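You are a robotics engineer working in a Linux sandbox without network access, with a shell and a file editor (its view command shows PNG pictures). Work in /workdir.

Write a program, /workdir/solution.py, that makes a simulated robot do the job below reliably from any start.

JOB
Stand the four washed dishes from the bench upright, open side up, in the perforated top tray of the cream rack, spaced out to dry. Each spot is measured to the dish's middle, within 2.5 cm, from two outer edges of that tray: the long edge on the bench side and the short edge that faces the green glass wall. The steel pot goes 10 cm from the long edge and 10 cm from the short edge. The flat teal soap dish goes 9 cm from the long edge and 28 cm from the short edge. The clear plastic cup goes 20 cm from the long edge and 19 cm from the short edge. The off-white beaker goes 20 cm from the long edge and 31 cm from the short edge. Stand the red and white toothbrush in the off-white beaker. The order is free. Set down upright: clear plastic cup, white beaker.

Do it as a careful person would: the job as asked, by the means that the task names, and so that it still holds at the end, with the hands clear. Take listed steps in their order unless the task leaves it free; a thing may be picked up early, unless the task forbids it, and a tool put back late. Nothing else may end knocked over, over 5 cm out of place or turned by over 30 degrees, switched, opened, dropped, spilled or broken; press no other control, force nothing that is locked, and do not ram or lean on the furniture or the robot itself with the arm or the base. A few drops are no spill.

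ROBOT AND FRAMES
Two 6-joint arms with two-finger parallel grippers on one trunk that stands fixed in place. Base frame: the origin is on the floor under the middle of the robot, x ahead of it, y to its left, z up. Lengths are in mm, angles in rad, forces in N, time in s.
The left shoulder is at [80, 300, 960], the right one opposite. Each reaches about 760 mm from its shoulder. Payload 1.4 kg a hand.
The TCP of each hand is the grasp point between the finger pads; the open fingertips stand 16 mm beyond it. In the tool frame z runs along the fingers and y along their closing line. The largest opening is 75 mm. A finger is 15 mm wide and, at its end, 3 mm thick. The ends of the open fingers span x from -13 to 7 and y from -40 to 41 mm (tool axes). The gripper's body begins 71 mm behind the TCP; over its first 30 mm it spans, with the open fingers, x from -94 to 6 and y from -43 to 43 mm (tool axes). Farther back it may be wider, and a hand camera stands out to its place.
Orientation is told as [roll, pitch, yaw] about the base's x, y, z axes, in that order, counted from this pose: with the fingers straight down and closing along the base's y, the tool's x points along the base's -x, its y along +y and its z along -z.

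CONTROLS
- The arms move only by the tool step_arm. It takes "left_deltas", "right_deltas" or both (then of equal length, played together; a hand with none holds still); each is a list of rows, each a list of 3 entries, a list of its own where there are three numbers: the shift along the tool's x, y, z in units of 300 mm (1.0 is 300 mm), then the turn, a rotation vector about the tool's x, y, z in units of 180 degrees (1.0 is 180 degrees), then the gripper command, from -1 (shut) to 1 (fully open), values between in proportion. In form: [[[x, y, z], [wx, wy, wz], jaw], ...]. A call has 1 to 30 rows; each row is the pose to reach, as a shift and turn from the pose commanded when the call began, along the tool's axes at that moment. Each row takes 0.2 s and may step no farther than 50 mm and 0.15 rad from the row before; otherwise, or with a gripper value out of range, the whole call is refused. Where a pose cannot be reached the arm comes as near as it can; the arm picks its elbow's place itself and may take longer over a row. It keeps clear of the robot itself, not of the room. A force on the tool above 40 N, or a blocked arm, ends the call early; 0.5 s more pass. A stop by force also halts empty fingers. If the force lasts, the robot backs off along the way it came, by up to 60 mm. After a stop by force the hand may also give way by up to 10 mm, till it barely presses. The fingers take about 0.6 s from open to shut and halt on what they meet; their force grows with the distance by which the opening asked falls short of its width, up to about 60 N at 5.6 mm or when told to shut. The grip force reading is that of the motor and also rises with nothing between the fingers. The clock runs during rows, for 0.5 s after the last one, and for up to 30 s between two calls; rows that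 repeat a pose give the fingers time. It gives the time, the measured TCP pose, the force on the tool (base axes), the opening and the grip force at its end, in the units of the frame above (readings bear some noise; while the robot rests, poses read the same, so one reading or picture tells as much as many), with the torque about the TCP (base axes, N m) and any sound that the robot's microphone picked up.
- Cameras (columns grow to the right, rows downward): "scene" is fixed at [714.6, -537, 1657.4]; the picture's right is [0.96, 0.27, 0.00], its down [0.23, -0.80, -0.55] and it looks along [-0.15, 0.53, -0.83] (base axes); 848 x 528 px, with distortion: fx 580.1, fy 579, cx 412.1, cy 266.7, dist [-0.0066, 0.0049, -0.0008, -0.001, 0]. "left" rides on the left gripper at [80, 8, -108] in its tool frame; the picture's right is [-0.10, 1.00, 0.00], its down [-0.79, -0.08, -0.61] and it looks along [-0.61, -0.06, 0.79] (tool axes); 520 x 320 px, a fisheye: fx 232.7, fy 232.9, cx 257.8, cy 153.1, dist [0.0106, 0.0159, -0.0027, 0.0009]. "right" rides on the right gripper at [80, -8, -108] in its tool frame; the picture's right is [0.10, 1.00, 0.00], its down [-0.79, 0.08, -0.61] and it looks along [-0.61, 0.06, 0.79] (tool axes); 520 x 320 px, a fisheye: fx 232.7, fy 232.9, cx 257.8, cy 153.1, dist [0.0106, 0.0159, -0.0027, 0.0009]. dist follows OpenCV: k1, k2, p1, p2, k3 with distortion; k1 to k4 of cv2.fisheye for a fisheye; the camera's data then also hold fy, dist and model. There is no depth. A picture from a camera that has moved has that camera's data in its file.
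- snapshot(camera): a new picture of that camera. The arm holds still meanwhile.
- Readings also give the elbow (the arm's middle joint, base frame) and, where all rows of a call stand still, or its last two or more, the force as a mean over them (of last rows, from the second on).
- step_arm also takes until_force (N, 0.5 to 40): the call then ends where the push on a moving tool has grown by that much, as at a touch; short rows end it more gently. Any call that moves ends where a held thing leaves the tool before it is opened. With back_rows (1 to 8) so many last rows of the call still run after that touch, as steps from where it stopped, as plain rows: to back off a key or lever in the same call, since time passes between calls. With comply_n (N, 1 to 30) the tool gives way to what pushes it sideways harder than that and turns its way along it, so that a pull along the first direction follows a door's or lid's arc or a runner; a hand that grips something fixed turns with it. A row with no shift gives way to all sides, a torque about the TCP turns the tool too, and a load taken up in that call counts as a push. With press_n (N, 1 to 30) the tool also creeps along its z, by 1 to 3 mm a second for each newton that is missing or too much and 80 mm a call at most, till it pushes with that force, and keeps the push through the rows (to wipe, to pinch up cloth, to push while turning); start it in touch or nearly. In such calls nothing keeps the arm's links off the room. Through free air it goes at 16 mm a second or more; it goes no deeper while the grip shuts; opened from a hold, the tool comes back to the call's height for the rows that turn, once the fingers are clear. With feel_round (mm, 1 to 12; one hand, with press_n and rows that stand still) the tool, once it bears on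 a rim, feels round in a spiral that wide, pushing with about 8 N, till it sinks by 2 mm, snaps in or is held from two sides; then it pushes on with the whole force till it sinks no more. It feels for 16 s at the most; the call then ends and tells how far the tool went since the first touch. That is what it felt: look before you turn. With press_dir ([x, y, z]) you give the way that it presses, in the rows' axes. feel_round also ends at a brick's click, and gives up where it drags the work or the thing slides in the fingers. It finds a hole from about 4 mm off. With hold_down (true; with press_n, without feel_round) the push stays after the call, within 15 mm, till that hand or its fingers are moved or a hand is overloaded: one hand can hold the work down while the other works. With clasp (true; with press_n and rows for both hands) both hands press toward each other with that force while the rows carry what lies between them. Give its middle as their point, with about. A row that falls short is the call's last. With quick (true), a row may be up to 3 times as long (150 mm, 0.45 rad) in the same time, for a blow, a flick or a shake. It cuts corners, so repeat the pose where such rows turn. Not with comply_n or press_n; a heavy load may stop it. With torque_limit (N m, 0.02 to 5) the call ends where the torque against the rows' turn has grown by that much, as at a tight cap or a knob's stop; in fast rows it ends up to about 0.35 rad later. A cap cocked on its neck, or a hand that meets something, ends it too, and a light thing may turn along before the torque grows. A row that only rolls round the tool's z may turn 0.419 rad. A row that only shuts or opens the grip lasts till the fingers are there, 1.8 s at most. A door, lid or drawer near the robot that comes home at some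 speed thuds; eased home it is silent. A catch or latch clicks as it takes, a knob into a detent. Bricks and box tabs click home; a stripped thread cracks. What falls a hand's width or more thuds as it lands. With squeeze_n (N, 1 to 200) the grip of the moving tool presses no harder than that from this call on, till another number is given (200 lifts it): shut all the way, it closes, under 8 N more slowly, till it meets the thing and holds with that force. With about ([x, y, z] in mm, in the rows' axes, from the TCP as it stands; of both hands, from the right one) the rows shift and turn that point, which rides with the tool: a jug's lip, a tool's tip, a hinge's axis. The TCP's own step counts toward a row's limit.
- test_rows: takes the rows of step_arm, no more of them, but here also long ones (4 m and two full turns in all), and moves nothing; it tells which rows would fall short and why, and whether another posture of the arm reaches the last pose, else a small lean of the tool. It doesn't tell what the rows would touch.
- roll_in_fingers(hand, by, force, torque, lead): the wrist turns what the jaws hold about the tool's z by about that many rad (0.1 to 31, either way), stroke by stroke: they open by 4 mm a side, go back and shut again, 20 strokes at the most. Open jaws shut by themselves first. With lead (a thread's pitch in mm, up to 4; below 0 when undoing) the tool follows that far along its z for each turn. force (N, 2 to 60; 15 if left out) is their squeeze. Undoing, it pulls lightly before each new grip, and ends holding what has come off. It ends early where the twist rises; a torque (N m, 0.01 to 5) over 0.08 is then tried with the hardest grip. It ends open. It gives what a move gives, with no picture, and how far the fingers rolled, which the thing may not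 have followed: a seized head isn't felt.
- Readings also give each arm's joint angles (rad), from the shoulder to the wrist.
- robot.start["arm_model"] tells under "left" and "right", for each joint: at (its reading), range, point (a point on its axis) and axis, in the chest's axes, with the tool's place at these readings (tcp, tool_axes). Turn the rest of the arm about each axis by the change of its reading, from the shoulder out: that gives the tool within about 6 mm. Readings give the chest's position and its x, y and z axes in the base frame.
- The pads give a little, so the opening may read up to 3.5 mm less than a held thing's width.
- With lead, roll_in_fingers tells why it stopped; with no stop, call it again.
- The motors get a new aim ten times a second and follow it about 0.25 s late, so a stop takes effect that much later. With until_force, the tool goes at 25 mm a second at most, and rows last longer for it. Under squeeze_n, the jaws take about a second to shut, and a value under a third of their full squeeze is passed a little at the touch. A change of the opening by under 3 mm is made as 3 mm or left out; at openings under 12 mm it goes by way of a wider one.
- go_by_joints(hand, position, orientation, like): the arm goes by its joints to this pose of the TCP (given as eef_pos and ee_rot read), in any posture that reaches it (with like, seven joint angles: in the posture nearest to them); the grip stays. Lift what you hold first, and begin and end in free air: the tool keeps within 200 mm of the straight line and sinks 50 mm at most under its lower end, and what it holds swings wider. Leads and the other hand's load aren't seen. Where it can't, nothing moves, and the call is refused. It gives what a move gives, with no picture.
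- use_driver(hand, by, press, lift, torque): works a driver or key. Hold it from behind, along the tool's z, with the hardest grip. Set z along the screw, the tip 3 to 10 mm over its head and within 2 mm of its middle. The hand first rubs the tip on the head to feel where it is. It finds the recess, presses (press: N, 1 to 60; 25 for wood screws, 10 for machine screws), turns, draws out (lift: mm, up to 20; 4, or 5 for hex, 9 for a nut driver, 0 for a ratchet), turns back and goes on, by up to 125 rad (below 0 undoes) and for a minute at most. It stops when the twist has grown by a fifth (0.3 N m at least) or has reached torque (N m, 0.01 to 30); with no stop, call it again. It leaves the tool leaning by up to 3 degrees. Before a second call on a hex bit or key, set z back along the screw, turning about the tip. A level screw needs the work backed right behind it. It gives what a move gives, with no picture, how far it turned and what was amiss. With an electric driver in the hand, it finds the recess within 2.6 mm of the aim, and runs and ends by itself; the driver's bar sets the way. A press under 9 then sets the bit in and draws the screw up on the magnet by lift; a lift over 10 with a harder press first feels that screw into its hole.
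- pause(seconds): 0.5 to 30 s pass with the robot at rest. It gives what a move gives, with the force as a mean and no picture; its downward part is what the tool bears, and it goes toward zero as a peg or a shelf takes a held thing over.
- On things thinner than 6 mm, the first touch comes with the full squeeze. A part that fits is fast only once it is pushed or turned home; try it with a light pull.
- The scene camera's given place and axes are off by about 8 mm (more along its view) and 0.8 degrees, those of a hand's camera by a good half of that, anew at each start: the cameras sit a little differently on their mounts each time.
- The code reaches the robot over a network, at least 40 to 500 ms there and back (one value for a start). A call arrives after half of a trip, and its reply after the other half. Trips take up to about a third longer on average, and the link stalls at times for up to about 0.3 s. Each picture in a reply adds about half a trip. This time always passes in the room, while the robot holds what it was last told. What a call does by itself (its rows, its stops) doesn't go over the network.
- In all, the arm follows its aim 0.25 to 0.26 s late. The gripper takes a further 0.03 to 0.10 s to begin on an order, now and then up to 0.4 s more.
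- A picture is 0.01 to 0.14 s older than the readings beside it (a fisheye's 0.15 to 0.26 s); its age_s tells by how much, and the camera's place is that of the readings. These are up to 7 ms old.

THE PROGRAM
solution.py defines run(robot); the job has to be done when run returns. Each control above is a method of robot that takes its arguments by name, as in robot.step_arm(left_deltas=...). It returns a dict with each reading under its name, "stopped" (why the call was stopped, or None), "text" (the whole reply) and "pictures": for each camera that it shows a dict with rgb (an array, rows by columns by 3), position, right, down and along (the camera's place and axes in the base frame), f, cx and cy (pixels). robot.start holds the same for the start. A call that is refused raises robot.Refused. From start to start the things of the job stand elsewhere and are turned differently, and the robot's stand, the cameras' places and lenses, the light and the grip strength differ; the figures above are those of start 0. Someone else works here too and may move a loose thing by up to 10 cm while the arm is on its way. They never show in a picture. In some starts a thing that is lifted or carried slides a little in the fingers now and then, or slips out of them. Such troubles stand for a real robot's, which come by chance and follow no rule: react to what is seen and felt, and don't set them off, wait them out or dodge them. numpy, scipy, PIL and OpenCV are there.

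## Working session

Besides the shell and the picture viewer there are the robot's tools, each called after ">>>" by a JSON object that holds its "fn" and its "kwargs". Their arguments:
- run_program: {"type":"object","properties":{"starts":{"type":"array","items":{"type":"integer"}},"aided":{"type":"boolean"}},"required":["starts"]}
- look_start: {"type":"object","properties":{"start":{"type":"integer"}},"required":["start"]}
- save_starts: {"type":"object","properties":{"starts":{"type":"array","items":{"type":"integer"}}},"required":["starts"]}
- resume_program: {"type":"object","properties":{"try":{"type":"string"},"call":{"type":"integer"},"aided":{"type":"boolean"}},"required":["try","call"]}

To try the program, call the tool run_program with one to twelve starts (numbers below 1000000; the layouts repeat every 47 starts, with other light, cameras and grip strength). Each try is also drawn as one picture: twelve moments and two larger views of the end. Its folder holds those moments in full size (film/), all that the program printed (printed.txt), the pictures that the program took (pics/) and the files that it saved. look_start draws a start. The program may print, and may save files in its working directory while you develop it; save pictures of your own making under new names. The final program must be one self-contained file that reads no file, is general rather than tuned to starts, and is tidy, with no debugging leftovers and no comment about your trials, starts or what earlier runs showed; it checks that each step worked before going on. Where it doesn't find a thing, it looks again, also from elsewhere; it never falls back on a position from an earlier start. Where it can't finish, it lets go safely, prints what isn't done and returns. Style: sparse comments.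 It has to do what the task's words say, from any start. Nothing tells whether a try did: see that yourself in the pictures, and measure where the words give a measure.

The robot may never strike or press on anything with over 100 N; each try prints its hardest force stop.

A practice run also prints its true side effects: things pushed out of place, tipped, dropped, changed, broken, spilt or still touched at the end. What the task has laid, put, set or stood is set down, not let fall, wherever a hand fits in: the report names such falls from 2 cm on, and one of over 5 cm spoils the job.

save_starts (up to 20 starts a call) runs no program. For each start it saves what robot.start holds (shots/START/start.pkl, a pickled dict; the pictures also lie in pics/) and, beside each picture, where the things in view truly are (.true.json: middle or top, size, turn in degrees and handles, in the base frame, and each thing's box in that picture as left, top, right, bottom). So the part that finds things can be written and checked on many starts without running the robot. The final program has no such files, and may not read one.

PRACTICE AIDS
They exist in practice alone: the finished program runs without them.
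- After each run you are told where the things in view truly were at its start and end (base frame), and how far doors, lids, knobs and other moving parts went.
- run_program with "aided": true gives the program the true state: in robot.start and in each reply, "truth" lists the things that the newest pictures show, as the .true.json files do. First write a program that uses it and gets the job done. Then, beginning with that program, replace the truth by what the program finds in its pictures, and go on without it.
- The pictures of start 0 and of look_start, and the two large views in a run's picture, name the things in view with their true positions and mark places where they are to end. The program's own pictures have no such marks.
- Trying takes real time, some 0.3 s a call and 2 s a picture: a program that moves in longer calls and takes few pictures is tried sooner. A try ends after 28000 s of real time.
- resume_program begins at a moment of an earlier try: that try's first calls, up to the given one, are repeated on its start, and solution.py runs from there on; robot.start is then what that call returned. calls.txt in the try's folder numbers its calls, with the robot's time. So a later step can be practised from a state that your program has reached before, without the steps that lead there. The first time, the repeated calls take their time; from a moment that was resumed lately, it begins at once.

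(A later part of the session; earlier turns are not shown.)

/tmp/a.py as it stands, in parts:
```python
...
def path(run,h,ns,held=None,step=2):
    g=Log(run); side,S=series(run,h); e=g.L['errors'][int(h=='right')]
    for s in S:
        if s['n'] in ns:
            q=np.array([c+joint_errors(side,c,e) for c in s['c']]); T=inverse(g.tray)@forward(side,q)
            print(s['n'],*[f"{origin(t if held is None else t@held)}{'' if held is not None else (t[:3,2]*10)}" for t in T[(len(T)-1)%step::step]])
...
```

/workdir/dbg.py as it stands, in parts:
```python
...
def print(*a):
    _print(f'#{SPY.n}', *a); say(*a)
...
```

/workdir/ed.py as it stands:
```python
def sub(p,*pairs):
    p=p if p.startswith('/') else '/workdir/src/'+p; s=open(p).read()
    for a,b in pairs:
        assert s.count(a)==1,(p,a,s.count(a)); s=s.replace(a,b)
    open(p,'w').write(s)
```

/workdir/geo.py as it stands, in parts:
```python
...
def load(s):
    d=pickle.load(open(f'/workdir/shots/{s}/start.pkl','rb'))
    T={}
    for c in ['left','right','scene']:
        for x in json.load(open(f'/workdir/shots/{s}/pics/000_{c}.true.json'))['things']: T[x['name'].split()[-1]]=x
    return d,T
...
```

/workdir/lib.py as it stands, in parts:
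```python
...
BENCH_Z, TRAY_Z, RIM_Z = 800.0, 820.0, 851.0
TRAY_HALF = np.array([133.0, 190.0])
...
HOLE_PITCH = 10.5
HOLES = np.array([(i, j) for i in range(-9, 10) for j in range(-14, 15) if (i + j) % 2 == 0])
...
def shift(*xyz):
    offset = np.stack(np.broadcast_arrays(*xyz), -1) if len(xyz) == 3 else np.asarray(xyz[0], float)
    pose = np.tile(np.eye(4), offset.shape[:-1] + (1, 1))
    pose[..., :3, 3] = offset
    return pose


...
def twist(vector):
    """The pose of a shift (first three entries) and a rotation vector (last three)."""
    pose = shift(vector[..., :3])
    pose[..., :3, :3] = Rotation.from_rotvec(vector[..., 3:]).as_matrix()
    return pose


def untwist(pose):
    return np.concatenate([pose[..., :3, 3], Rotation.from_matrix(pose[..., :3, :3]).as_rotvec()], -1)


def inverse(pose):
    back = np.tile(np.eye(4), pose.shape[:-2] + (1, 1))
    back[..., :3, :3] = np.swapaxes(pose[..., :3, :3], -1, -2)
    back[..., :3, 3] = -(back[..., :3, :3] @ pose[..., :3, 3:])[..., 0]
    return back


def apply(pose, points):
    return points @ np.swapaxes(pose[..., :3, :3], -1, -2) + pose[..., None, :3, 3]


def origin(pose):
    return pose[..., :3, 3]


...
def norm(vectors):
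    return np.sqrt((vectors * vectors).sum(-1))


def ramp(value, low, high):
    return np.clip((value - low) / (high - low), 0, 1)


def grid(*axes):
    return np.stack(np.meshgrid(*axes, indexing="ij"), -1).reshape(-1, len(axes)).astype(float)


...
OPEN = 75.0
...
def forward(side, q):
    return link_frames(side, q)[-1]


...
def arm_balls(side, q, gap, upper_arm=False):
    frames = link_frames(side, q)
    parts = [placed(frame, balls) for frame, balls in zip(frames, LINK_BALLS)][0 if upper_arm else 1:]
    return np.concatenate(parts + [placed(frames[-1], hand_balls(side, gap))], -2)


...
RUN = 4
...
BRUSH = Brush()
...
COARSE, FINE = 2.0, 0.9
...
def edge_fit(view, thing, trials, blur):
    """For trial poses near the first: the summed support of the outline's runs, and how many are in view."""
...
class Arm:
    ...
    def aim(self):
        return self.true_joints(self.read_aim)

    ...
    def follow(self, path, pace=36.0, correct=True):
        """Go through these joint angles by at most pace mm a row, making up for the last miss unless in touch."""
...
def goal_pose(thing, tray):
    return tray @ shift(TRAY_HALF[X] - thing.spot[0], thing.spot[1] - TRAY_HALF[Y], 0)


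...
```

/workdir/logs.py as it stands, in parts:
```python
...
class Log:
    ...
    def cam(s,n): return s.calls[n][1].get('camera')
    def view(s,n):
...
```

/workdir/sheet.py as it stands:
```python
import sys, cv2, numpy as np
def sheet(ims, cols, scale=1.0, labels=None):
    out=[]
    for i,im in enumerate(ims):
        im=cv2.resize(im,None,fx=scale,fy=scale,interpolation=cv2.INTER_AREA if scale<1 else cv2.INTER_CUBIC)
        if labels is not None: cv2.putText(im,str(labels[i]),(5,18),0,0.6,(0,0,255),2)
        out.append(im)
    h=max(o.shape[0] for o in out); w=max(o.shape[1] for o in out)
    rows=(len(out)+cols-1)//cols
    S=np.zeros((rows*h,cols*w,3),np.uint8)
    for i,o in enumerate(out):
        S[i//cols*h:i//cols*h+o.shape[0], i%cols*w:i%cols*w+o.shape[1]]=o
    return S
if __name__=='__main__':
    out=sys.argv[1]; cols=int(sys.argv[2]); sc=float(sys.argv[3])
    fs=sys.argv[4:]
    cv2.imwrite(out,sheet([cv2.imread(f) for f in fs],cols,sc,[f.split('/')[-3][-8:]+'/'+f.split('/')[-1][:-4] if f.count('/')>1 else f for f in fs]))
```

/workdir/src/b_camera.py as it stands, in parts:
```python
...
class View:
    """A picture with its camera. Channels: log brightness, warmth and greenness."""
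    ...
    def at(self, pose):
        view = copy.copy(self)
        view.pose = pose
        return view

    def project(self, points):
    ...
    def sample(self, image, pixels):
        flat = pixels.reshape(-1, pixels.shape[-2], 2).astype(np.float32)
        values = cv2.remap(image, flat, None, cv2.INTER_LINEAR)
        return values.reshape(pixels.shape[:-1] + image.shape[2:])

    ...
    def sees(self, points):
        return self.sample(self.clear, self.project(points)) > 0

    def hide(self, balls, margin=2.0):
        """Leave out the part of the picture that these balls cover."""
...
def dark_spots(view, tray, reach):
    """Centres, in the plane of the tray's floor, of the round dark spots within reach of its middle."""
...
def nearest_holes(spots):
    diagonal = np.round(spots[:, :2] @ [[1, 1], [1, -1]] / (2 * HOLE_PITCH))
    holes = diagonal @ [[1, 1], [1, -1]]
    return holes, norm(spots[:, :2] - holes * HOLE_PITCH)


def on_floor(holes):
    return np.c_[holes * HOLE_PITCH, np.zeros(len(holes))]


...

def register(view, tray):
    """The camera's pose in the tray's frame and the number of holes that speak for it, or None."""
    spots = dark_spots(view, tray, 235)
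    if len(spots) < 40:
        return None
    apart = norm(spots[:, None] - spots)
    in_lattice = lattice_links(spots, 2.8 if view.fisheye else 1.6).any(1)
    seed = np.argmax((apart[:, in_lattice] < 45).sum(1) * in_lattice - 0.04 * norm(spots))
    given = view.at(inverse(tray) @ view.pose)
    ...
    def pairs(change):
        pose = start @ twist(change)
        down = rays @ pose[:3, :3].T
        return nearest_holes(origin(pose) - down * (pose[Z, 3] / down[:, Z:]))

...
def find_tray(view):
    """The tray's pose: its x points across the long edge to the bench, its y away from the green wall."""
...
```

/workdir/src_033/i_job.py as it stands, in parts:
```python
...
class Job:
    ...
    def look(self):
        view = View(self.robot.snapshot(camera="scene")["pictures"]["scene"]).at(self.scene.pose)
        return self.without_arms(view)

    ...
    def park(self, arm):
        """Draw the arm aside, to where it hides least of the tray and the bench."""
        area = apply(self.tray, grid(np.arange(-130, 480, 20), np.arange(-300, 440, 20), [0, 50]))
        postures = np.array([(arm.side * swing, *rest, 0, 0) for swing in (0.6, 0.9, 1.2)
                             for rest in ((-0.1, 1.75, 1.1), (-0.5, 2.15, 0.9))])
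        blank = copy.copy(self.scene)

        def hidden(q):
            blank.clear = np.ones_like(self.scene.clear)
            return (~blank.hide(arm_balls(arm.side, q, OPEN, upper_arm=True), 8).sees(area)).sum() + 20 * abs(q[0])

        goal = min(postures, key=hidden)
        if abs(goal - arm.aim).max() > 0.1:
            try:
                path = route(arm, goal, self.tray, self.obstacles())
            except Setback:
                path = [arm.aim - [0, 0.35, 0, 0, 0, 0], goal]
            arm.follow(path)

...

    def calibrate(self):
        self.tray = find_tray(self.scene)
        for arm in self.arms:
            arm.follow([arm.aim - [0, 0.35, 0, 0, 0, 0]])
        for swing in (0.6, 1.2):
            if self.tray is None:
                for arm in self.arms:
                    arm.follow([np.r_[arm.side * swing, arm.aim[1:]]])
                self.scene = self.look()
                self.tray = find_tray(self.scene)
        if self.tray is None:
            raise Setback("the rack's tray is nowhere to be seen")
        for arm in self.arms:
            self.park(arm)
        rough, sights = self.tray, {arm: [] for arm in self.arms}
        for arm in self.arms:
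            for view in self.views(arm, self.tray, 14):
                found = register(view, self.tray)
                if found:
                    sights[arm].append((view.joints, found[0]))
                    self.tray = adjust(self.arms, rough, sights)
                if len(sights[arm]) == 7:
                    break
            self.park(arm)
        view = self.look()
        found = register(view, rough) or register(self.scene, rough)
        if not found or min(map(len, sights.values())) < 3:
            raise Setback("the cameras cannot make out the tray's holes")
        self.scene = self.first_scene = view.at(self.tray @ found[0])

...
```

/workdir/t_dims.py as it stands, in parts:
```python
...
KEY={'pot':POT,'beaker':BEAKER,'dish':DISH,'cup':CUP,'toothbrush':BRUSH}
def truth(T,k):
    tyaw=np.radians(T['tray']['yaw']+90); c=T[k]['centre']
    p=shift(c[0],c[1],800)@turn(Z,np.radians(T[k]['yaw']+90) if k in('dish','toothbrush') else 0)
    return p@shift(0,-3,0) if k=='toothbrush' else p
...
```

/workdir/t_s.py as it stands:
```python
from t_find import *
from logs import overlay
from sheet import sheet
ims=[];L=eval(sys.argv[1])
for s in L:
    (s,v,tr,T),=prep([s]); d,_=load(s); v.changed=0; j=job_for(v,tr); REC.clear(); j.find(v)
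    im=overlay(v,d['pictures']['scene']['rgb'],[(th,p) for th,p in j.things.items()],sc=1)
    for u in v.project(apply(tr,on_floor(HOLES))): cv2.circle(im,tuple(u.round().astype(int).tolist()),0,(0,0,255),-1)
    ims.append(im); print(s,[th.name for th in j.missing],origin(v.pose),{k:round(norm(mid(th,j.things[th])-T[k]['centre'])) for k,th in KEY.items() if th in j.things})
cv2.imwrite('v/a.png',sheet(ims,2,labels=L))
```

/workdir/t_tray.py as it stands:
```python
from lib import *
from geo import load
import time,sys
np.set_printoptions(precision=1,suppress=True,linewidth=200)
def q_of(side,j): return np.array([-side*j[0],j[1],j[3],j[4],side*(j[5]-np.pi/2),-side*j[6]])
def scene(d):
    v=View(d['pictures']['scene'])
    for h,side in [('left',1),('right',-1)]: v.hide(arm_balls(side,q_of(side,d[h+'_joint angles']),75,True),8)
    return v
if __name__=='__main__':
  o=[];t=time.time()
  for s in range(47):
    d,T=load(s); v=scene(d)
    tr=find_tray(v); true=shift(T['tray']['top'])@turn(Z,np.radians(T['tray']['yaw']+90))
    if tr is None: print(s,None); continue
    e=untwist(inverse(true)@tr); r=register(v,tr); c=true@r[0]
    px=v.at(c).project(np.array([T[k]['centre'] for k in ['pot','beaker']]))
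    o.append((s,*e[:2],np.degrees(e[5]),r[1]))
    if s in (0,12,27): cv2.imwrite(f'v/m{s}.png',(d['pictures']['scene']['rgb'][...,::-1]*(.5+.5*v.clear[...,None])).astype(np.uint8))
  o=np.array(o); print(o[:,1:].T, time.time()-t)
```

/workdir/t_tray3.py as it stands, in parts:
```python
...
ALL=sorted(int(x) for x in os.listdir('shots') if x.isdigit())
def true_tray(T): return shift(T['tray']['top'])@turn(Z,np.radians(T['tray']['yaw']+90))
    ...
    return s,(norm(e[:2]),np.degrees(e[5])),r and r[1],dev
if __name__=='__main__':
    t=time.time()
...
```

View /workdir/v/a.png

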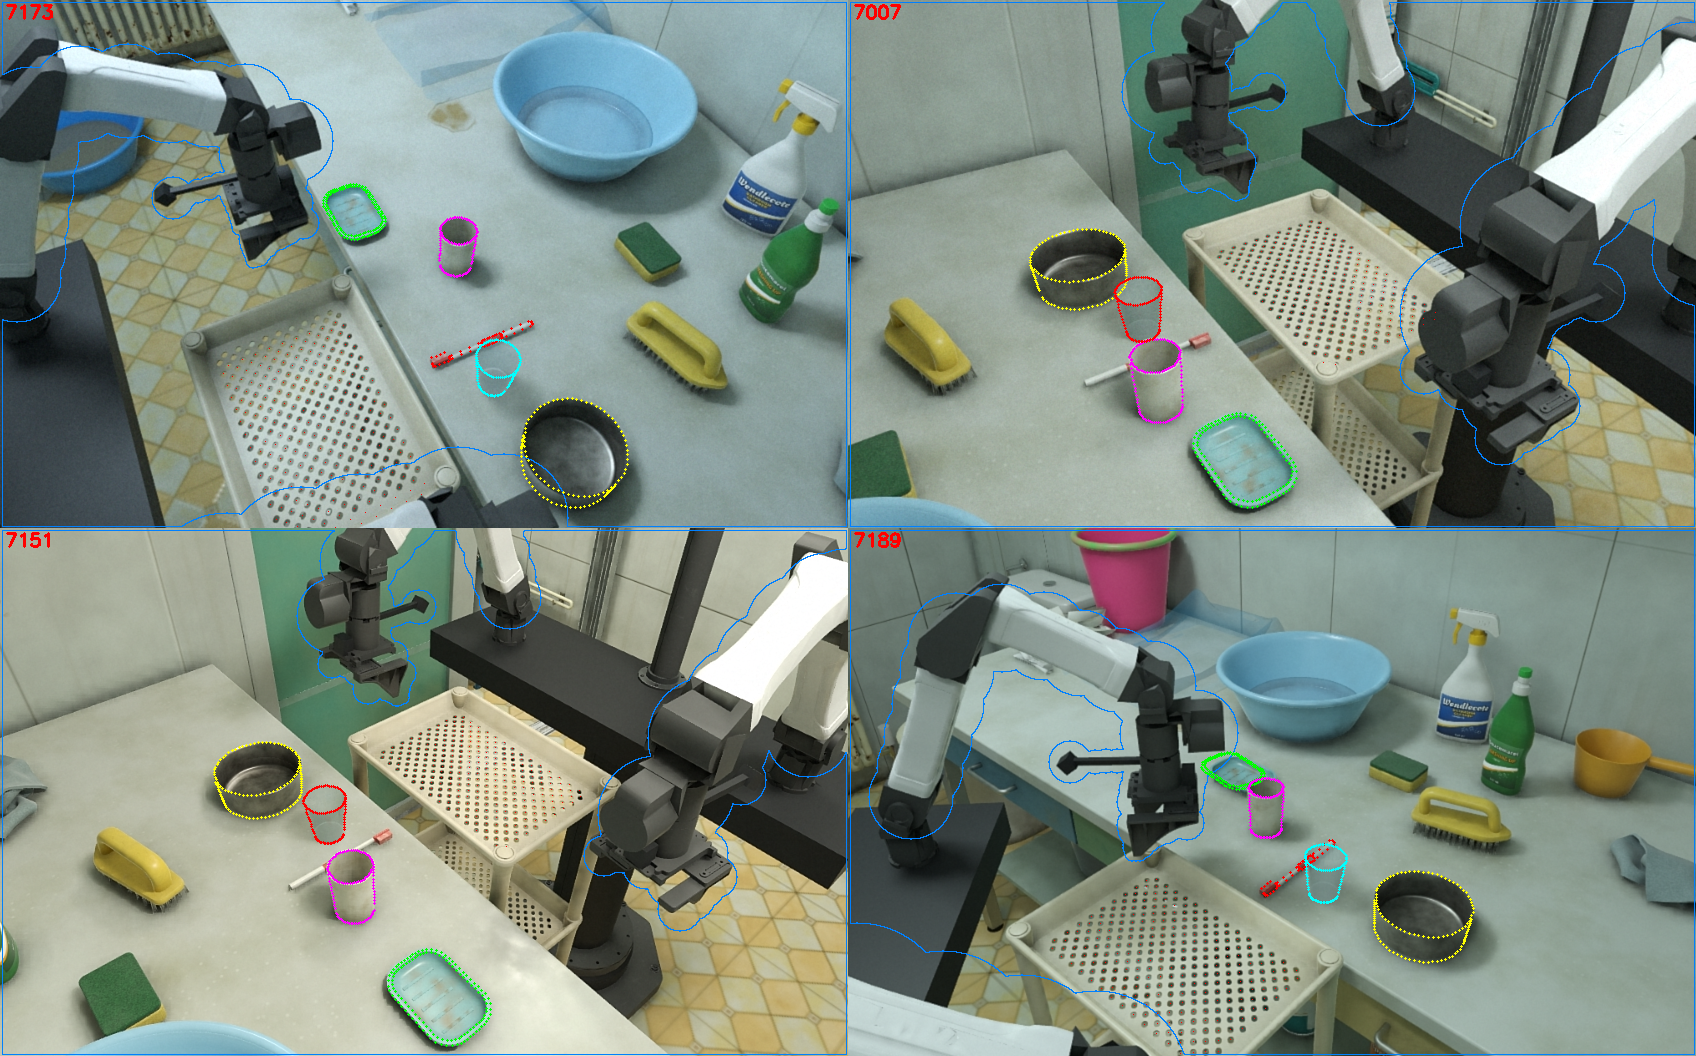

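```bash
cd /workdir && grep -n "def support" -B4 -A14 src/b_camera.py | head -5; cat > t_rim.py <<'E'
from t_tray3 import *
import lib, pickle
class Rim:
    shading=1.0
    def __init__(s,mode): s.mode=mode
    def outline(s, eye):
        P=[];D=[]
        for axis in (0,1):
            half=TRAY_HALF[1-axis]-25; n=int(2*half/24)
            t=np.linspace(-half,half,n*RUN)
            for sign in (-1,1):
                p=np.zeros((n*RUN,3)); p[:,1-axis]=t; p[:,axis]=sign*(TRAY_HALF[axis]-.5); p[:,2]=26.5
                d=np.zeros(3); d[1-axis]=1
                a=np.cross(p-eye,d); a/=norm(a)[:,None]; a*=np.sign(a[:,axis:axis+1]*sign)
                for r in s.mode: P.append(p+r*a); D.append(np.tile(d,(len(p),1)))
        return np.vstack(P).reshape(-1,RUN,3),np.vstack(D).reshape(-1,RUN,3)
STEPS=np.array([st for st in itertools.product(range(-5,6),repeat=2) if sum(st)%2==0]); STEPS=STEPS[np.argsort(norm(STEPS),kind='stable')]
def votes(v,pose):
    w=v.at(pose); sp=dark_spots(w,np.eye(4),235); h,m=nearest_holes(sp); found={tuple(x) for x in h[m<2].astype(int)}
    out=[]
    for st in STEPS:
        p=shift(*st*HOLE_PITCH,0)@pose; floor=on_floor(HOLES); at=floor+(origin(p)-floor)*31/p[Z,3]
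        vis=v.at(p).sees(floor)&(abs(at[:,:2])<TRAY_HALF-8).all(1); hit=np.array([tuple(x) in found for x in HOLES-st])
        out.append(hit.sum()-.6*(vis&~hit).sum())
    return np.array(out)
def one(s):
    d,T=load(s); v=scene(d); true=true_tray(T); pose=register(v,find_tray(v))[0]
    if s==7173: pose=min([shift(0,k,0)@pose for k in (-21,21)],key=lambda p:norm(origin(true@p)-origin(v.pose))) if 0 else pose
    trials=shift(np.c_[-STEPS*HOLE_PITCH,0*STEPS[:,0]])
    E=[np.array(edge_fit(v.at(pose),Rim(m),trials,b)) for m in ((4.5,),(4.5,-4.5)) for b in (COARSE,FINE)]
    return s,votes(v,pose),E
if __name__=='__main__':
    with mp.Pool(2) as p: R=p.map(one,ALL)
    pickle.dump(R,open('/tmp/rim.pkl','wb'))
    m=sorted((v[0]-v[1:].max(),s) for s,v,E in R); print('votes',[(round(a),s) for a,s in m[:10]],np.median([a for a,_ in m]))
    for k in range(4):
        sc=[(s,E[k][0]-.15*E[k][1]) for s,v,E in R]
        m=sorted((e[0]-e[1:].max(),s) for s,e in sc); print(k,[(round(a,1),s) for a,s in m[:10]],np.median([a for a,_ in m]))
E
OMP_NUM_THREADS=1 OPENBLAS_NUM_THREADS=1 python3 t_rim.py | sed 's/np.float64//g'
```

```text
171-                            c / spread], change, loss="soft_l1", x_scale=spread).x
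172-    holes, miss = pairs(change)
173-    found = {tuple(hole) for hole in holes[miss < 2].astype(int)}
174-
175:    def support(step):
votes [(1, 7168), (5, 7082), (5, 7173), (7, 26), (8, 7176), (8, 7126), (8, 7072), (9, 7067), (10, 46), (10, 6099)] 21.600000000000023
0 [((-3.8), 7068), ((-2.8), 7094), ((-2.3), 7086), ((-2.2), 7173), ((-1.9), 42), ((-1.9), 7097), ((-1.9), 38), ((-1.7), 7186), ((-1.7), 29), ((-1.7), 7168)] 3.3530656814575206
1 [((-6.3), 7141), ((-6.0), 6), ((-4.9), 7149), ((-4.4), 7090), ((-3.5), 0), ((-3.2), 7074), ((-3.1), 30), ((-3.1), 7068), ((-3.1), 7072), ((-2.9), 7065)] 1.4324661254882818
2 [((-3.5), 7034), ((-2.6), 7149), ((-2.5), 7040), ((-2.3), 7095), ((-2.2), 7072), ((-2.2), 7173), ((-2.0), 7074), ((-1.9), 7132), ((-1.6), 7094), ((-1.5), 0)] 3.2635929107666044
3 [((-6.0), 7034), ((-6.0), 7163), ((-5.6), 7149), ((-5.4), 7074), ((-4.6), 7141), ((-4.4), 7090), ((-4.1), 7047), ((-4.0), 6), ((-3.7), 7064), ((-2.5), 59)] 2.519583129882811
```

```bash
cd /workdir && cat > t_rim2.py <<'E'
from t_rim import *
from sheet import sheet
ims=[];L=[7168,7082,7173,26,7176,7126]
for s in L:
    d,T=load(s); v=scene(d); pose=register(v,find_tray(v))[0]; w=v.at(pose)
    G=grid(np.arange(-230,231.),np.arange(-170,171.),[0])[:,[1,0,2]]
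    px=w.project(G).reshape(461,341,2); im=w.sample((d['pictures']['scene']['rgb'][...,::-1]*(.5+.5*v.clear[...,None])).astype(np.uint8),px).copy()
    for p in dark_spots(w,np.eye(4),235): cv2.circle(im,(int(round(p[0]+170)),int(round(p[1]+230))),1,(0,0,255),-1)
    cv2.rectangle(im,(170-100,230-153),(170+100,230+153),(0,255,0)); ims.append(im)
cv2.imwrite('v/a.png',sheet(ims,3,1.2,labels=L))
E
python3 t_rim2.py
```

```text
(no output)
```

View /workdir/v/a.png

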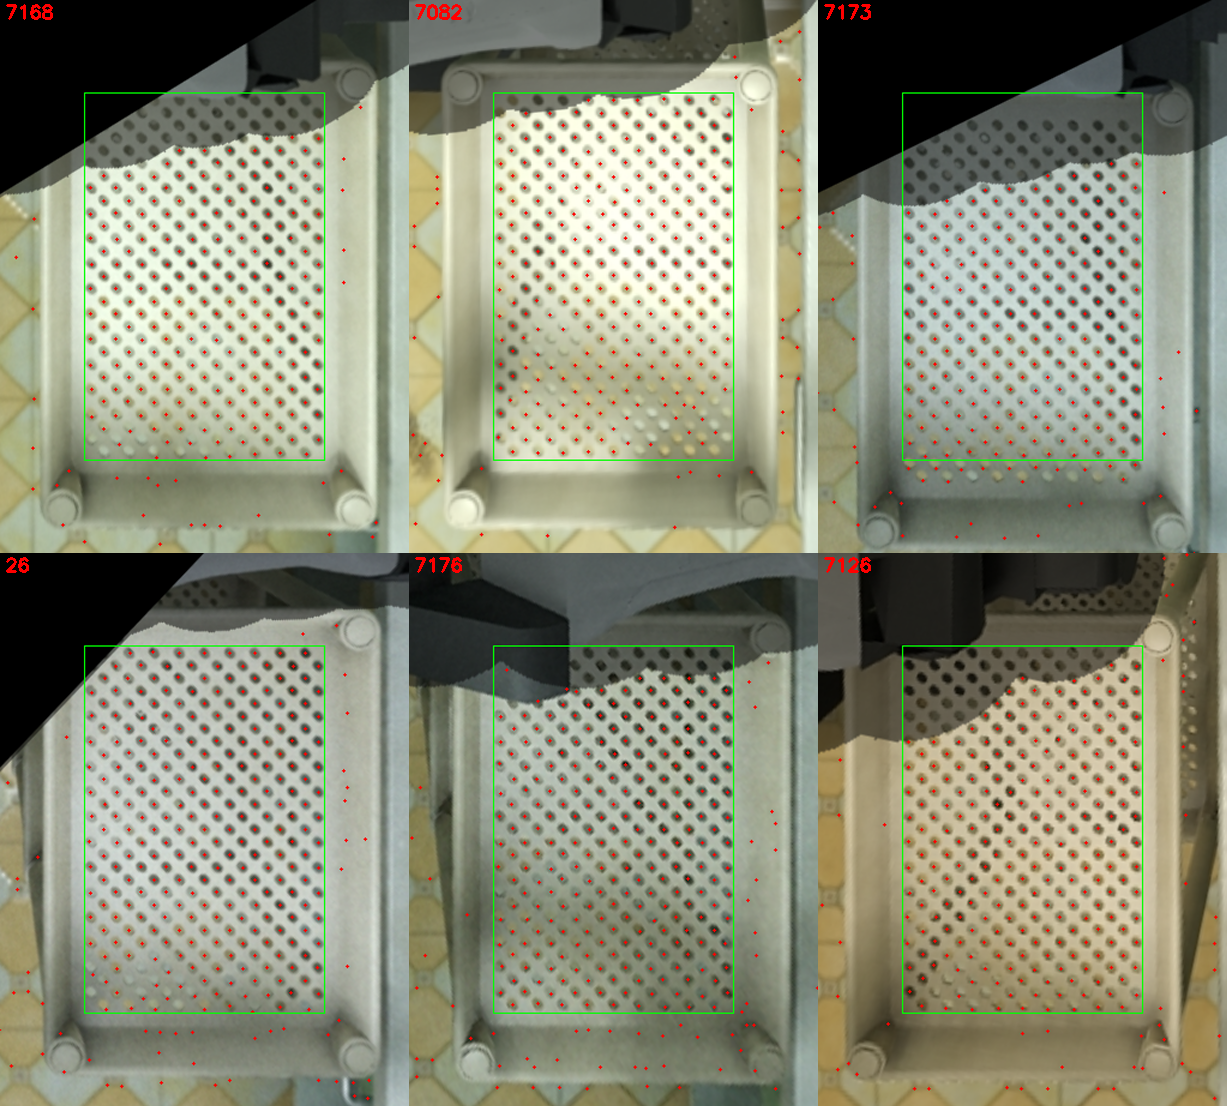

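```bash
cd /workdir && cat > t_rim3.py <<'E'
from t_rim import *
class Posts:
    shading=1.0
    def __init__(s,r,z=31,c=(118,173)): s.r=r; s.z=z; s.c=c
    def outline(s,eye):
        a=np.arange(32)*np.pi/16; ring=np.stack([np.cos(a),np.sin(a),0*a],-1)
        P=(grid([-s.c[0],s.c[0]],[-s.c[1],s.c[1]],[s.z])[:,None]+s.r*ring).reshape(-1,RUN,3)
        return P,np.tile(np.cross([0,0,1],ring),(4,1)).reshape(-1,RUN,3)
def contrast_votes(v,pose,lo,hi):
    w=v.at(pose); smooth=cv2.GaussianBlur(v.channels,(0,0),.9)*np.float32([1,2.5,2]); out=[]
    for st in STEPS:
        p=shift(*st*HOLE_PITCH,0)@pose; w=v.at(p); floor=on_floor(HOLES); at=floor+(origin(p)-floor)*31/p[Z,3]
        vis=w.sees(floor)&(abs(at[:,:2])<TRAY_HALF-8).all(1)
        S=w.sample(smooth,w.project(floor+9*np.array([[0,0,0],[1,0,0],[-1,0,0],[0,1,0],[0,-1,0]])[:,None]))
        c=np.minimum(norm(S[0]-(S[1]+S[2])/2),norm(S[0]-(S[3]+S[4])/2)); c2=np.sort(norm(S[0]-S[1:]),0)[0]
        out.append([((1.6*ramp(x,lo,hi)-.6)*vis).sum() for x in (c,c2)])
    return np.array(out).T
def one(s):
    d,T=load(s); v=scene(d); pose=register(v,find_tray(v))[0]
    if s==7173: pose=shift(0,-21,0)@pose
    trials=shift(np.c_[-STEPS*HOLE_PITCH,0*STEPS[:,0]])
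    E={('post',r,b):np.array(edge_fit(v.at(pose),Posts(r),trials,b)) for r in (10,12,14) for b in (FINE,)}
    E={k:e[0]-.15*e[1] for k,e in E.items()}
    for lo,hi in ((.03,.08),(.05,.12)): E['c',lo],E['c2',lo]=contrast_votes(v,pose,lo,hi)
    E['old']=votes(v,pose)
    return s,E
if __name__=='__main__':
    with mp.Pool(2) as p: R=p.map(one,ALL)
    pickle.dump(R,open('/tmp/rim.pkl','wb'))
    for k in R[0][1]:
        m=sorted((E[k][0]-E[k][1:].max(),s) for s,E in R); print(k,' '.join(f'{a:.1f}({s})' for a,s in m[:8]),np.median([a for a,_ in m]))
E
OMP_NUM_THREADS=1 OPENBLAS_NUM_THREADS=1 python3 t_rim3.py
```

```text
('post', 10, 0.9) -1.2(12) -0.8(6099) -0.7(7069) -0.7(3) -0.7(7120) -0.5(7091) -0.4(57) -0.3(7180) 1.974442481994629
('post', 12, 0.9) -2.1(7046) -1.6(7064) -1.6(7003) -1.4(7194) -1.4(7075) -1.3(7036) -1.3(7062) -1.2(7140) 0.24282264709472656
('post', 14, 0.9) -1.8(7133) -1.7(7092) -1.7(7159) -1.4(30) -1.4(7082) -1.4(43) -1.3(1) -1.2(7123) 0.8617602348327638
('c', 0.03) 4.1(51) 5.2(7173) 6.1(7176) 8.0(7077) 8.2(48) 9.5(7067) 9.5(7168) 10.0(12) 25.333954
('c2', 0.03) 4.8(51) 6.9(7176) 7.8(7168) 8.0(7173) 8.3(7032) 8.7(7077) 8.7(7094) 9.0(7019) 25.351257
('c', 0.05) 4.4(51) 9.0(7173) 9.3(7176) 9.8(48) 10.7(12) 10.7(7077) 10.8(6099) 10.9(7067) 26.200012
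('c2', 0.05) 4.8(51) 9.8(7176) 9.8(7168) 10.0(7094) 10.1(6099) 10.3(7077) 10.5(7126) 10.6(7032) 25.679993
old -5.0(7173) 1.4(7168) 4.8(7082) 7.0(26) 7.6(7176) 7.8(7126) 7.8(7072) 9.4(7067) 21.600000000000023
```

```bash
cd /workdir && python3 - <<'E'
import pickle,numpy as np
R=pickle.load(open('/tmp/rim.pkl','rb'))
for name,f in (('c+old',lambda E:(E['c',.05]+E['old'])/2),('2c+old',lambda E:(2*E['c',.05]+E['old'])/3),('c+post',lambda E:E['c',.05]+2*E['post',10,.9])):
    m=sorted((f(E)[0]-f(E)[1:].max(),s) for s,E in R); print(name,' '.join(f'{a:.1f}({s})' for a,s in m[:8]),np.median([a for a,_ in m]))
E
python3 - <<'E'
import sys; sys.path.insert(0,'/workdir')
import os; os.chdir('/workdir')
from ed import sub
sub('b_camera.py',
('''    holes, miss = pairs(change)
    found = {tuple(hole) for hole in holes[miss < 2].astype(int)}

    def support(step):
        """The lattice repeats, so its outermost rows have to tell which hole is which."""
        pose = shift(*step * HOLE_PITCH, 0) @ start @ twist(change)
        floor = on_floor(HOLES)
        at_rim = floor + (origin(pose) - floor) * (RIM_Z - TRAY_Z) / pose[Z, 3]
        visible = view.at(pose).sees(floor) & (abs(at_rim[:, :2]) < TRAY_HALF - 8).all(1)
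        hit = np.array([tuple(hole) in found for hole in HOLES - step])
        return hit.sum() - 0.6 * (visible & ~hit).sum(), pose

    steps = [np.array(step) for step in itertools.product(range(-5, 6), repeat=2) if sum(step) % 2 == 0]
    votes, pose = max(map(support, steps), key=lambda result: result[0])
    return (pose, votes) if votes > 60 else None
''','''    holes, miss = pairs(change)
    pose, votes = number_holes(view.at(start @ twist(change)), {tuple(hole) for hole in holes[miss < 2].astype(int)})
    return (pose, votes) if votes > 60 else None
'''),
('''def register(view, tray):''','''def number_holes(view, found):
    """The lattice repeats, so its outermost rows have to tell which hole is which. Gives what register does."""
    smooth = cv2.GaussianBlur(view.channels, (0, 0), 0.9) * np.float32([1, 2.5, 2])
    floor = on_floor(HOLES)
    crosses = floor + np.array([(0, 0, 0), (9, 0, 0), (0, 9, 0), (-9, 0, 0), (0, -9, 0)])[:, None]

    def support(step):
        seen = view.at(shift(*step * HOLE_PITCH, 0) @ view.pose)
        at_rim = floor + (origin(seen.pose) - floor) * (RIM_Z - TRAY_Z) / seen.pose[Z, 3]
        visible = seen.sees(floor) & (abs(at_rim[:, :2]) < TRAY_HALF - 8).all(1)
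        colours = seen.sample(smooth, seen.project(crosses))
        stands_out = ramp(norm(colours[0] - (colours[1:3] + colours[3:]) / 2).min(0), 0.05, 0.12)
        dark = np.array([tuple(hole) in found for hole in HOLES - step])
        return (visible * (1.2 * stands_out + 0.4 * dark - 0.6)).sum(), seen.pose, (visible * (1.6 * dark - 0.6)).sum()

    steps = [np.array(step) for step in itertools.product(range(-7, 8), repeat=2) if sum(step) % 2 == 0]
    return max(map(support, steps), key=lambda result: result[0])[1:]


def register(view, tray):'''))
E
cd /workdir; python3 build.py; cat > t_reg.py <<'E'
from logs import *
import lib, multiprocessing as mp
cv2.setNumThreads(1)
def one(run):
    g=Log(run); out=[]
    for n,(k,kw,r) in g.calls.items():
        if k=='snapshot' and n<62:
            v=g.view(n); true=inverse(g.tray)@v.pose
            if g.cam(n)!='scene':
                raw=View(r['pictures'][g.cam(n)]); w=v.at(raw.pose) if n<12 else v
            else: w=v.at(View(r['pictures']['scene']).pose)
            f=register(w,g.tray); out.append((run,n,g.cam(n),f and f[1],f and norm(origin(f[0])-origin(true))))
            if g.cam(n)=='scene': break
    return out
if __name__=='__main__':
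    runs=sorted(p.split('/')[1] for p in glob.glob('runs/0[23][0356]_*/log.pkl') if p[5:8] in('023','025','026','030'))
    with mp.Pool(2) as p: R=sum(p.map(one,runs),[])
    print(len(runs),len(R),'none',sum(r[3] is None for r in R),'off',[(r[:3],round(r[3]),round(r[4])) for r in R if r[3] and r[4]>7])
    print(np.percentile([r[3] for r in R if r[3]],[1,10,50]))
E
export OMP_NUM_THREADS=1 OPENBLAS_NUM_THREADS=1; python3 t_reg.py; python3 t_tray3.py | sed 's/np.float64//g'
```

```text
c+old 7.0(7173) 7.4(7168) 8.5(7176) 10.2(6099) 10.3(7067) 10.6(7126) 10.6(7094) 10.6(48) 23.709436035156244
2c+old 8.7(7176) 9.4(7168) 9.5(51) 9.8(7173) 10.3(48) 10.4(6099) 10.5(7067) 10.9(7094) 24.574796549479174
c+post 9.7(48) 9.8(7176) 11.5(12) 11.5(7091) 12.0(47) 12.0(7032) 12.5(6099) 12.8(7014) 32.83651065826416
32 480 none 1 off [(('023_start2605', 16, 'left'), 249, 7)]
[ 91.91 157.44 213.4 ]
267 78.08420038223267
none []
worst [(7025, 48, (0.3)), (7101, 41, (-0.5)), (7060, 35, (0.0)), (7145, 34, (-0.1)), (25, 34, (-1.1)), (56, 33, (0.1)), (7005, 32, (-0.1)), (7042, 31, (0.9))] median 13.645101995744803
yaw [(7120, (-1.4)), (7100, (1.4)), (7187, (1.4)), (7076, (1.2))]
votes [(7180, 105), (7094, 139), (7077, 149), (7019, 161), (49, 172), (58, 175), (7137, 176), (7175, 179), (7058, 186), (6099, 187), (7013, 187), (7192, 192)]
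dev [(7015, 3), (7137, 3), (7035, 2), (7093, 2), (2, 2), (7049, 2), (7076, 2), (55, 2)]
```

```bash
cd /workdir; cat > t_park.py <<'E'
from t_tray3 import *
from t_dims import KEY,truth
POST=eval(sys.argv[1])
def one(s):
    d,T=load(s); v=View(d['pictures']['scene']); tr=true_tray(T); blank=copy.copy(v); full=v.clear.copy()
    area = apply(tr, grid(np.arange(-130, 480, 20), np.arange(-300, 440, 20), [0, 50])); ch=[]
    for side in (1,-1):
        P=np.array([(side*a,*r,0,0) for a,r in POST])
        def hidden(q):
            blank.clear=np.ones_like(full); return (~blank.hide(arm_balls(side,q,OPEN,upper_arm=True),8).sees(area)).sum()+20*abs(q[0])
        i=int(np.argmin([hidden(q) for q in P])); ch.append(i); v.hide(arm_balls(side,P[i],OPEN,upper_arm=True),8)
    vis={k:v.sees(apply(truth(T,k),th.balls[:,:3])).mean() for k,th in KEY.items()}
    vis.update({k+'@':v.sees(apply(goal_pose(th,tr),th.balls[:,:3])).mean() for k,th in KEY.items() if th is not BRUSH})
    vis['holes']=v.sees(apply(tr,on_floor(HOLES))).mean()
    return s,vis,ch
with mp.Pool(2) as p: R=p.map(one,ALL)
for k in R[0][1]: print(k,' '.join(f'{a:.2f}({s})' for a,s in sorted((r[1][k],r[0]) for r in R)[:8] if a<.97))
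print(collections.Counter(r[2][0] for r in R),collections.Counter(r[2][1] for r in R))
E
export OMP_NUM_THREADS=1 OPENBLAS_NUM_THREADS=1; python3 t_park.py '[(a,r) for a in (.6,.9,1.2) for r in ((-.1,1.75,1.1),(-.5,2.15,.9))]'; cat > t_ht.py <<'E'
from t_tray3 import *
def one(s):
    d,T=load(s); tr=true_tray(T); o=[]
    for h in ('left','right'):
        f=find_tray(View(d['pictures'][h])); o.append(None if f is None else untwist(inverse(tr)@f))
    return o
with mp.Pool(2) as p: R=p.map(one,ALL[:94])
print('found by either',np.mean([any(x is not None for x in r) for r in R])); E=np.array([x for r in R for x in r if x is not None]); print(len(E),np.percentile(norm(E[:,:2]),[50,90,100]),np.degrees(np.percentile(abs(E[:,5]),[50,90,100])))
E
python3 t_ht.py
```

```text
pot 
beaker 0.92(49)
dish 
cup 
toothbrush 
pot@ 0.12(6099)
beaker@ 0.00(6099) 0.11(7180)
dish@ 0.00(6099)
cup@ 0.00(6099) 0.68(7180)
holes 0.00(6099) 0.89(7180) 0.96(36) 0.96(7094)
Counter({0: 258, 1: 4, 2: 3, 5: 2}) Counter({0: 265, 1: 2})
found by either 0.9361702127659575
129 [14.6 37.2 76.9] [ 1.4  3.7 91.3]
```

```bash
cd /workdir && cat > t_park2.py <<'E'
from t_tray3 import *
for s in (6099,7180):
    d,T=load(s); v=View(d['pictures']['scene']); tr=true_tray(T); blank=copy.copy(v)
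    trayp=apply(tr,grid(np.arange(-120,121,20),np.arange(-180,181,20),[0,50])); bench=apply(tr,grid(np.arange(170,440,20),np.arange(-300,400,20),[-20,30]))
    print(s)
    for r in ((-.1,1.75,1.1),(-.5,2.15,.9),(-.9,2.5,.9),(-1.2,2.6,.9),(-.3,1.1,1.2),(-.7,1.5,1.2),(-.9,1.2,1.2)):
        row=[]
        for a in (0,.3,.6,.9,1.2,1.5,1.8):
            q=np.array([a,*r,0,0]); blank.clear=np.ones_like(v.clear); blank.hide(arm_balls(1,q,OPEN,upper_arm=True),8)
            row.append(f'{1-blank.sees(trayp).mean():.2f}/{1-blank.sees(bench).mean():.2f}')
        print(r,*row,origin(forward(1,np.array([0,*r,0,0]))).round())
E
python3 t_park2.py
```

```text
6099
(-0.1, 1.75, 1.1) 0.44/0.06 0.40/0.25 0.37/0.53 0.60/0.77 0.87/0.62 0.87/0.14 0.06/0.02 [ 354.  300. 1024.]
(-0.5, 2.15, 0.9) 0.64/0.02 0.82/0.04 0.89/0.12 0.95/0.16 0.93/0.05 0.37/0.02 0.01/0.02 [ 300.  300. 1008.]
(-0.9, 2.5, 0.9) 0.50/0.02 0.62/0.02 0.65/0.02 0.54/0.02 0.29/0.02 0.09/0.02 0.00/0.02 [228. 300. 958.]
(-1.2, 2.6, 0.9) 0.31/0.02 0.35/0.02 0.34/0.02 0.26/0.02 0.11/0.02 0.02/0.02 0.00/0.02 [215. 300. 964.]
(-0.3, 1.1, 1.2) 0.00/0.02 0.00/0.02 0.00/0.02 0.00/0.06 0.46/0.08 0.49/0.02 0.21/0.02 [ 336.  300. 1286.]
(-0.7, 1.5, 1.2) 0.00/0.02 0.00/0.02 0.05/0.02 0.21/0.02 0.23/0.02 0.17/0.02 0.00/0.02 [ 244.  300. 1236.]
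(-0.9, 1.2, 1.2) 0.00/0.02 0.00/0.02 0.00/0.02 0.00/0.02 0.00/0.02 0.00/0.02 0.00/0.02 [ 131.  300. 1349.]
7180
(-0.1, 1.75, 1.1) 0.33/0.01 0.60/0.03 0.82/0.09 0.97/0.13 0.81/0.03 0.02/0.01 0.00/0.01 [ 354.  300. 1024.]
(-0.5, 2.15, 0.9) 0.39/0.01 0.61/0.01 0.71/0.01 0.62/0.01 0.19/0.01 0.00/0.01 0.00/0.01 [ 300.  300. 1008.]
(-0.9, 2.5, 0.9) 0.20/0.01 0.22/0.01 0.19/0.01 0.10/0.01 0.00/0.01 0.00/0.01 0.00/0.01 [228. 300. 958.]
(-1.2, 2.6, 0.9) 0.11/0.01 0.09/0.01 0.10/0.01 0.07/0.01 0.01/0.01 0.00/0.01 0.00/0.01 [215. 300. 964.]
(-0.3, 1.1, 1.2) 0.00/0.01 0.00/0.01 0.00/0.01 0.00/0.01 0.00/0.01 0.00/0.01 0.00/0.01 [ 336.  300. 1286.]
(-0.7, 1.5, 1.2) 0.00/0.01 0.00/0.01 0.00/0.01 0.00/0.01 0.00/0.01 0.00/0.01 0.00/0.01 [ 244.  300. 1236.]
(-0.9, 1.2, 1.2) 0.00/0.01 0.00/0.01 0.00/0.01 0.00/0.01 0.00/0.01 0.00/0.01 0.00/0.01 [ 131.  300. 1349.]
```

```bash
cd /workdir && python3 - <<'E'
from ed import sub
sub('i_job.py',
('''        postures = np.array([(arm.side * swing, *rest, 0, 0) for swing in (0.6, 0.9, 1.2)
                             for rest in ((-0.1, 1.75, 1.1), (-0.5, 2.15, 0.9))])
''','''        postures = np.array([(arm.side * swing, *rest, 0, 0) for swing in (0.6, 0.3, 0.9, 1.2)
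                             for rest in ((-0.1, 1.75, 1.1), (-0.5, 2.15, 0.9), (-0.5, 1.3, 1.2))])
'''),
('''            return (~blank.hide(arm_balls(arm.side, q, OPEN, upper_arm=True), 8).sees(area)).sum() + 20 * abs(q[0])
''','''            blank.hide(arm_balls(arm.side, q, OPEN, upper_arm=True), 8)
            return (~blank.sees(area)).sum() + 30 * norm(q - postures[0])
'''),
('''    def calibrate(self):
        self.tray = find_tray(self.scene)
        for arm in self.arms:
            arm.follow([arm.aim - [0, 0.35, 0, 0, 0, 0]])
        for swing in (0.6, 1.2):
            if self.tray is None:
                for arm in self.arms:
                    arm.follow([np.r_[arm.side * swing, arm.aim[1:]]])
                self.scene = self.look()
                self.tray = find_tray(self.scene)
        if self.tray is None:
''','''    def first_views(self):
        yield self.scene
        for swing in (0, 0.6, 1.2):
            for arm in self.arms:
                arm.follow([np.r_[arm.side * swing, arm.aim[1:]]])
            yield self.look()
            yield from (arm.look() for arm in self.arms)

    def calibrate(self):
        for arm in self.arms:
            arm.follow([arm.aim - [0, 0.35, 0, 0, 0, 0]])
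        self.tray = next((tray for tray in map(find_tray, self.first_views()) if tray is not None), None)
        if self.tray is None:
'''))
E
python3 build.py; sed -i 's/+20\*abs(q\[0\])/+30*norm(q-P[0])/' t_park.py; export OMP_NUM_THREADS=1 OPENBLAS_NUM_THREADS=1; python3 t_park.py '[(a,r) for a in (.6,.3,.9,1.2) for r in ((-.1,1.75,1.1),(-.5,2.15,.9),(-.5,1.3,1.2))]'; cat resume.py res_cfg.py dbg.py verb.py; cat runs/033_start6197/printed.txt; python3 build.py verb.py dbg.py
```

```text
pot 
beaker 0.92(49)
dish 
cup 
toothbrush 
pot@ 
beaker@ 
dish@ 
cup@ 
holes 0.96(36) 0.96(7094)
Counter({0: 263, 6: 2, 5: 1, 2: 1}) Counter({0: 267})

# ================= RESUME (dev only): RES = (run, call) comes from res_cfg.py
def _resumed_init(job, robot):
    L = pickle.load(open(f'/workdir/runs/{RES[0]}/log.pkl', 'rb'))
    now = robot.start; robot.start = L['start']; _plain_init(job, robot)
    log = [e for e in L['log'] if e[0] <= RES[1]]
    job.tray = L['tray']; names = {v: k for k, v in KEYS.items()}
    job.things = {names[k]: p for k, p in L['state'][max(n for n in L['state'] if n <= RES[1])].items()}; job.missing = []
    first = None
    for n, k, kw, r in log:
        if k == 'snapshot' and kw['camera'] == 'scene' and first is None and n > 20:
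            first = True; job.scene = View(L['start']['pictures']['scene']).at(L['scene'])
            job.first_scene = job.without_arms(View(r['pictures']['scene']).at(L['scene'])); job.scene = job.first_scene
        if k == 'step_arm':
            for arm, e in zip(job.arms, L['errors']):
                arm.errors = e
                if arm.name + '_deltas' in kw:
                    a, b, jaw = kw[arm.name + '_deltas'][-1]; arm.reading = r; arm.opening = (jaw + 1) * OPEN / 2
                    arm.command = solve_joints(arm.side, arm.read_pose() if r['stopped'] else forward(arm.side, arm.command) @ twist(np.r_[np.array(a) * 300, np.array(b) * np.pi]))
                    arm.stay(); arm.sag = arm.command - arm.read_aim
    job.calibrate = lambda: None
_plain_init = Job.__init__
Job.__init__ = _resumed_init

def _drop_work(job):
    if globals().get('DROP') is not None:
        arm = min(job.arms, key=lambda a: a.opening); axis, angle, move = DROP
        t = arm.tool; arm.glide(shift(move) @ shift(origin(t)) @ turn(axis, np.radians(angle)) @ shift(-origin(t)) @ t, 12); arm.grip(OPEN)
        arm.glide(shift(0, 0, 50) @ backed_off(arm.tool, 40))
    _plain_work(job)
_plain_work = Job.work
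Job.work = _drop_work

RES = ('030_start4852', 123)
ROUNDS = 1
DROP = None


# ================= DEBUG
import pickle, time, traceback
np.set_printoptions(precision=1, suppress=True, linewidth=200)
LOG = []
SEEN = {}; STATE = {}
class Spy:
    def __init__(s, r): s.r = r; s.start = r.start; s.Refused = r.Refused; s.n = 0; s.pics = 0; s.note(r.start)
    def note(s, out):
        for t in out.get('truth') or []: SEEN[t['name'].split()[-1]] = t
    def __getattr__(s, k):
        def f(**kw):
            out = getattr(s.r, k)(**kw); s.n += 1; s.note(out)
            LOG.append((s.n, k, kw, {a: b for a, b in out.items() if a != 'arm_model'}))
            if k == 'snapshot' and 'JOB' in globals(): STATE[s.n] = {KEYS[t]: p for t, p in JOB.things.items() if t in KEYS}
            if out.get('stopped'): print('STOPPED', out['stopped'])
            extra = [l for l in out['text'].split('\n') if l and not l.startswith(('time_s', 'left', 'right', 'chest'))]
            if extra and k != 'snapshot': say('TEXT', extra[:3])
            return out
        return f
def wrap(owner, name, after):
    get = (lambda: globals()[name]) if owner is None else (lambda: getattr(owner, name))
    inner = get()
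    def f(*a, **k):
        t = time.time(); r = inner(*a, **k); after(r, time.time() - t, *a, **k); return r
    if owner is None: globals()[name] = f
    else: setattr(owner, name, f)
def d6(p): e = untwist(p); return np.r_[e[:3], np.degrees(e[3:])]
def miss(arm): return arm.miss
KEYS = {POT: 'pot', DISH: 'dish', CUP: 'cup', BEAKER: 'beaker', BRUSH: 'toothbrush'}
def versus(thing, pose):
    t = SEEN.get(KEYS[thing]); tr = SEEN.get('tray')
    if not t or not tr: return ''
    true = shift(tr['top']) @ turn(Z, np.radians(tr['yaw'] + 90))
    mid = [0, 3, 5.] if thing is BRUSH else [0, 0, thing.height / 2]
    return f"err {apply(inverse(JOB.tray) @ pose, np.array([mid]))[0] - apply(inverse(true), np.array([t['centre']], float))[0]} tilt {t['tilt']}/{np.degrees(np.arccos(min(1, abs(pose[2, 0 if thing is BRUSH else 2])))):.0f}"
OUT = open('dbg.txt', 'w'); _print = print
def print(*a):
    _print(f'#{SPY.n}', *a); say(*a)
def say(*a): _print(f'#{SPY.n}', *a, file=OUT, flush=True)
VERBOSE = globals().get('VERBOSE', 1)
def _send(r, t, arm, aims, *a, **k):
    if VERBOSE > 1: say('   send', len(aims), 'miss', miss(arm), 'F', arm.reading[arm.name + '_wrist_force'], 'gap', arm.gap)
wrap(Arm, 'send', _send)
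wrap(Arm, 'touch_down', lambda r, t, arm, tool, b: say('down', origin(arm.tool) - origin(tool)))
wrap(Arm, 'grip', lambda r, t, arm, o, *a, **k: say('grip', o, 'gap', arm.gap, 'F', arm.reading[arm.name + '_finger_force'], 'miss', miss(arm)))
def _fit(r, t, views, thing, pose, spread, tint=None, **k):
    if thing in KEYS and views[0].fisheye and tint is None:
        say('fit', len(views), thing.name, f'q {r[1]:.2f} seen {r[2]:.0f} ev {r[3]:.1f}', 'moved', d6(inverse(pose) @ r[0]), versus(thing, r[0]))
        FITS.append((SPY.n - 1, KEYS[thing], [v.pose for v in views], pose, tuple(r), views[0].tool))
FITS = []
wrap(None, 'fit', _fit)
wrap(None, 'choose_grasp', lambda r, t, arms, thing, tray, things, failed: say('PLAN', thing.name, r and (r.arm.name, f'firm {r.firm} open {r.opening} place {best_place(r, r.held, tray, things)[0]:.1f} tilt {np.degrees(np.arccos(-(things[thing] @ r.arrival)[2, 2])):.0f} askew {norm(d6(r.held @ r.arrival)[3:]):.0f}', origin(r.arrival).round().tolist())))
wrap(Job, 'calibrate', lambda r, t, job: say('CAL', f'{t:.0f}s', origin(job.tray), np.degrees(heading(job.tray)).round(1), SEEN.get('tray'), [(np.degrees(a.errors[:6]), a.errors[6:9] * 1000, a.errors[9:12]) for a in job.arms]))
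wrap(Job, 'survey', lambda r, t, job, *a, **k: say('SURVEY', [(KEYS[th], origin(inverse(job.tray) @ p).round().tolist(), versus(th, p)) for th, p in job.things.items() if th in KEYS]))
def _unch(r, t, a, b, pts):
    if r < 0.7: say('unchanged', round(r, 2), origin(inverse(JOB.tray) @ shift(pts.mean(0))).round().tolist())
wrap(None, 'unchanged', _unch)
wrap(Job, 'locate', lambda r, t, job, views, thing, stayed: (r is None or 0 < stayed[0] < .35 or views[0].fisheye or job.surprising(thing, r)) and say('locate', thing.name, 'hand' if views[0].fisheye else '', f'stayed {stayed[0]:.2f}', r is not None and (origin(inverse(job.tray) @ r).round().tolist(), 'upright', upright(r), 'surprise', job.surprising(thing, r))))
wrap(None, 'agreed_merit', lambda r, t, views, thing, pose, tray: say('agreed', thing.name, round(r, 2), origin(inverse(tray) @ pose).round().tolist(), upright(pose)))
def _init(r, t, job, robot):
    global JOB; JOB = job
wrap(Job, '__init__', _init)
_run = run
def run(robot):
    global SPY
    SPY = Spy(robot); t = time.time()
    try:
        _run(SPY)
    except Exception:
        print(traceback.format_exc())
    print(f'time {time.time() - t:.0f} cpu {time.process_time():.0f}')
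    pickle.dump(dict(log=LOG, state=STATE, mounts=[a.given_mount for a in JOB.arms], fits=FITS, tray=JOB.tray, scene=JOB.scene.pose, errors=[a.errors for a in JOB.arms], start=dict(robot.start)), open('log.pkl', 'wb'))
VERBOSE = 2
the beaker has been moved
the left arm was stopped: stopped in row 10 (left hand): the held thing left the tool; the commanded pose is now the measured one
Everything is in place.
```

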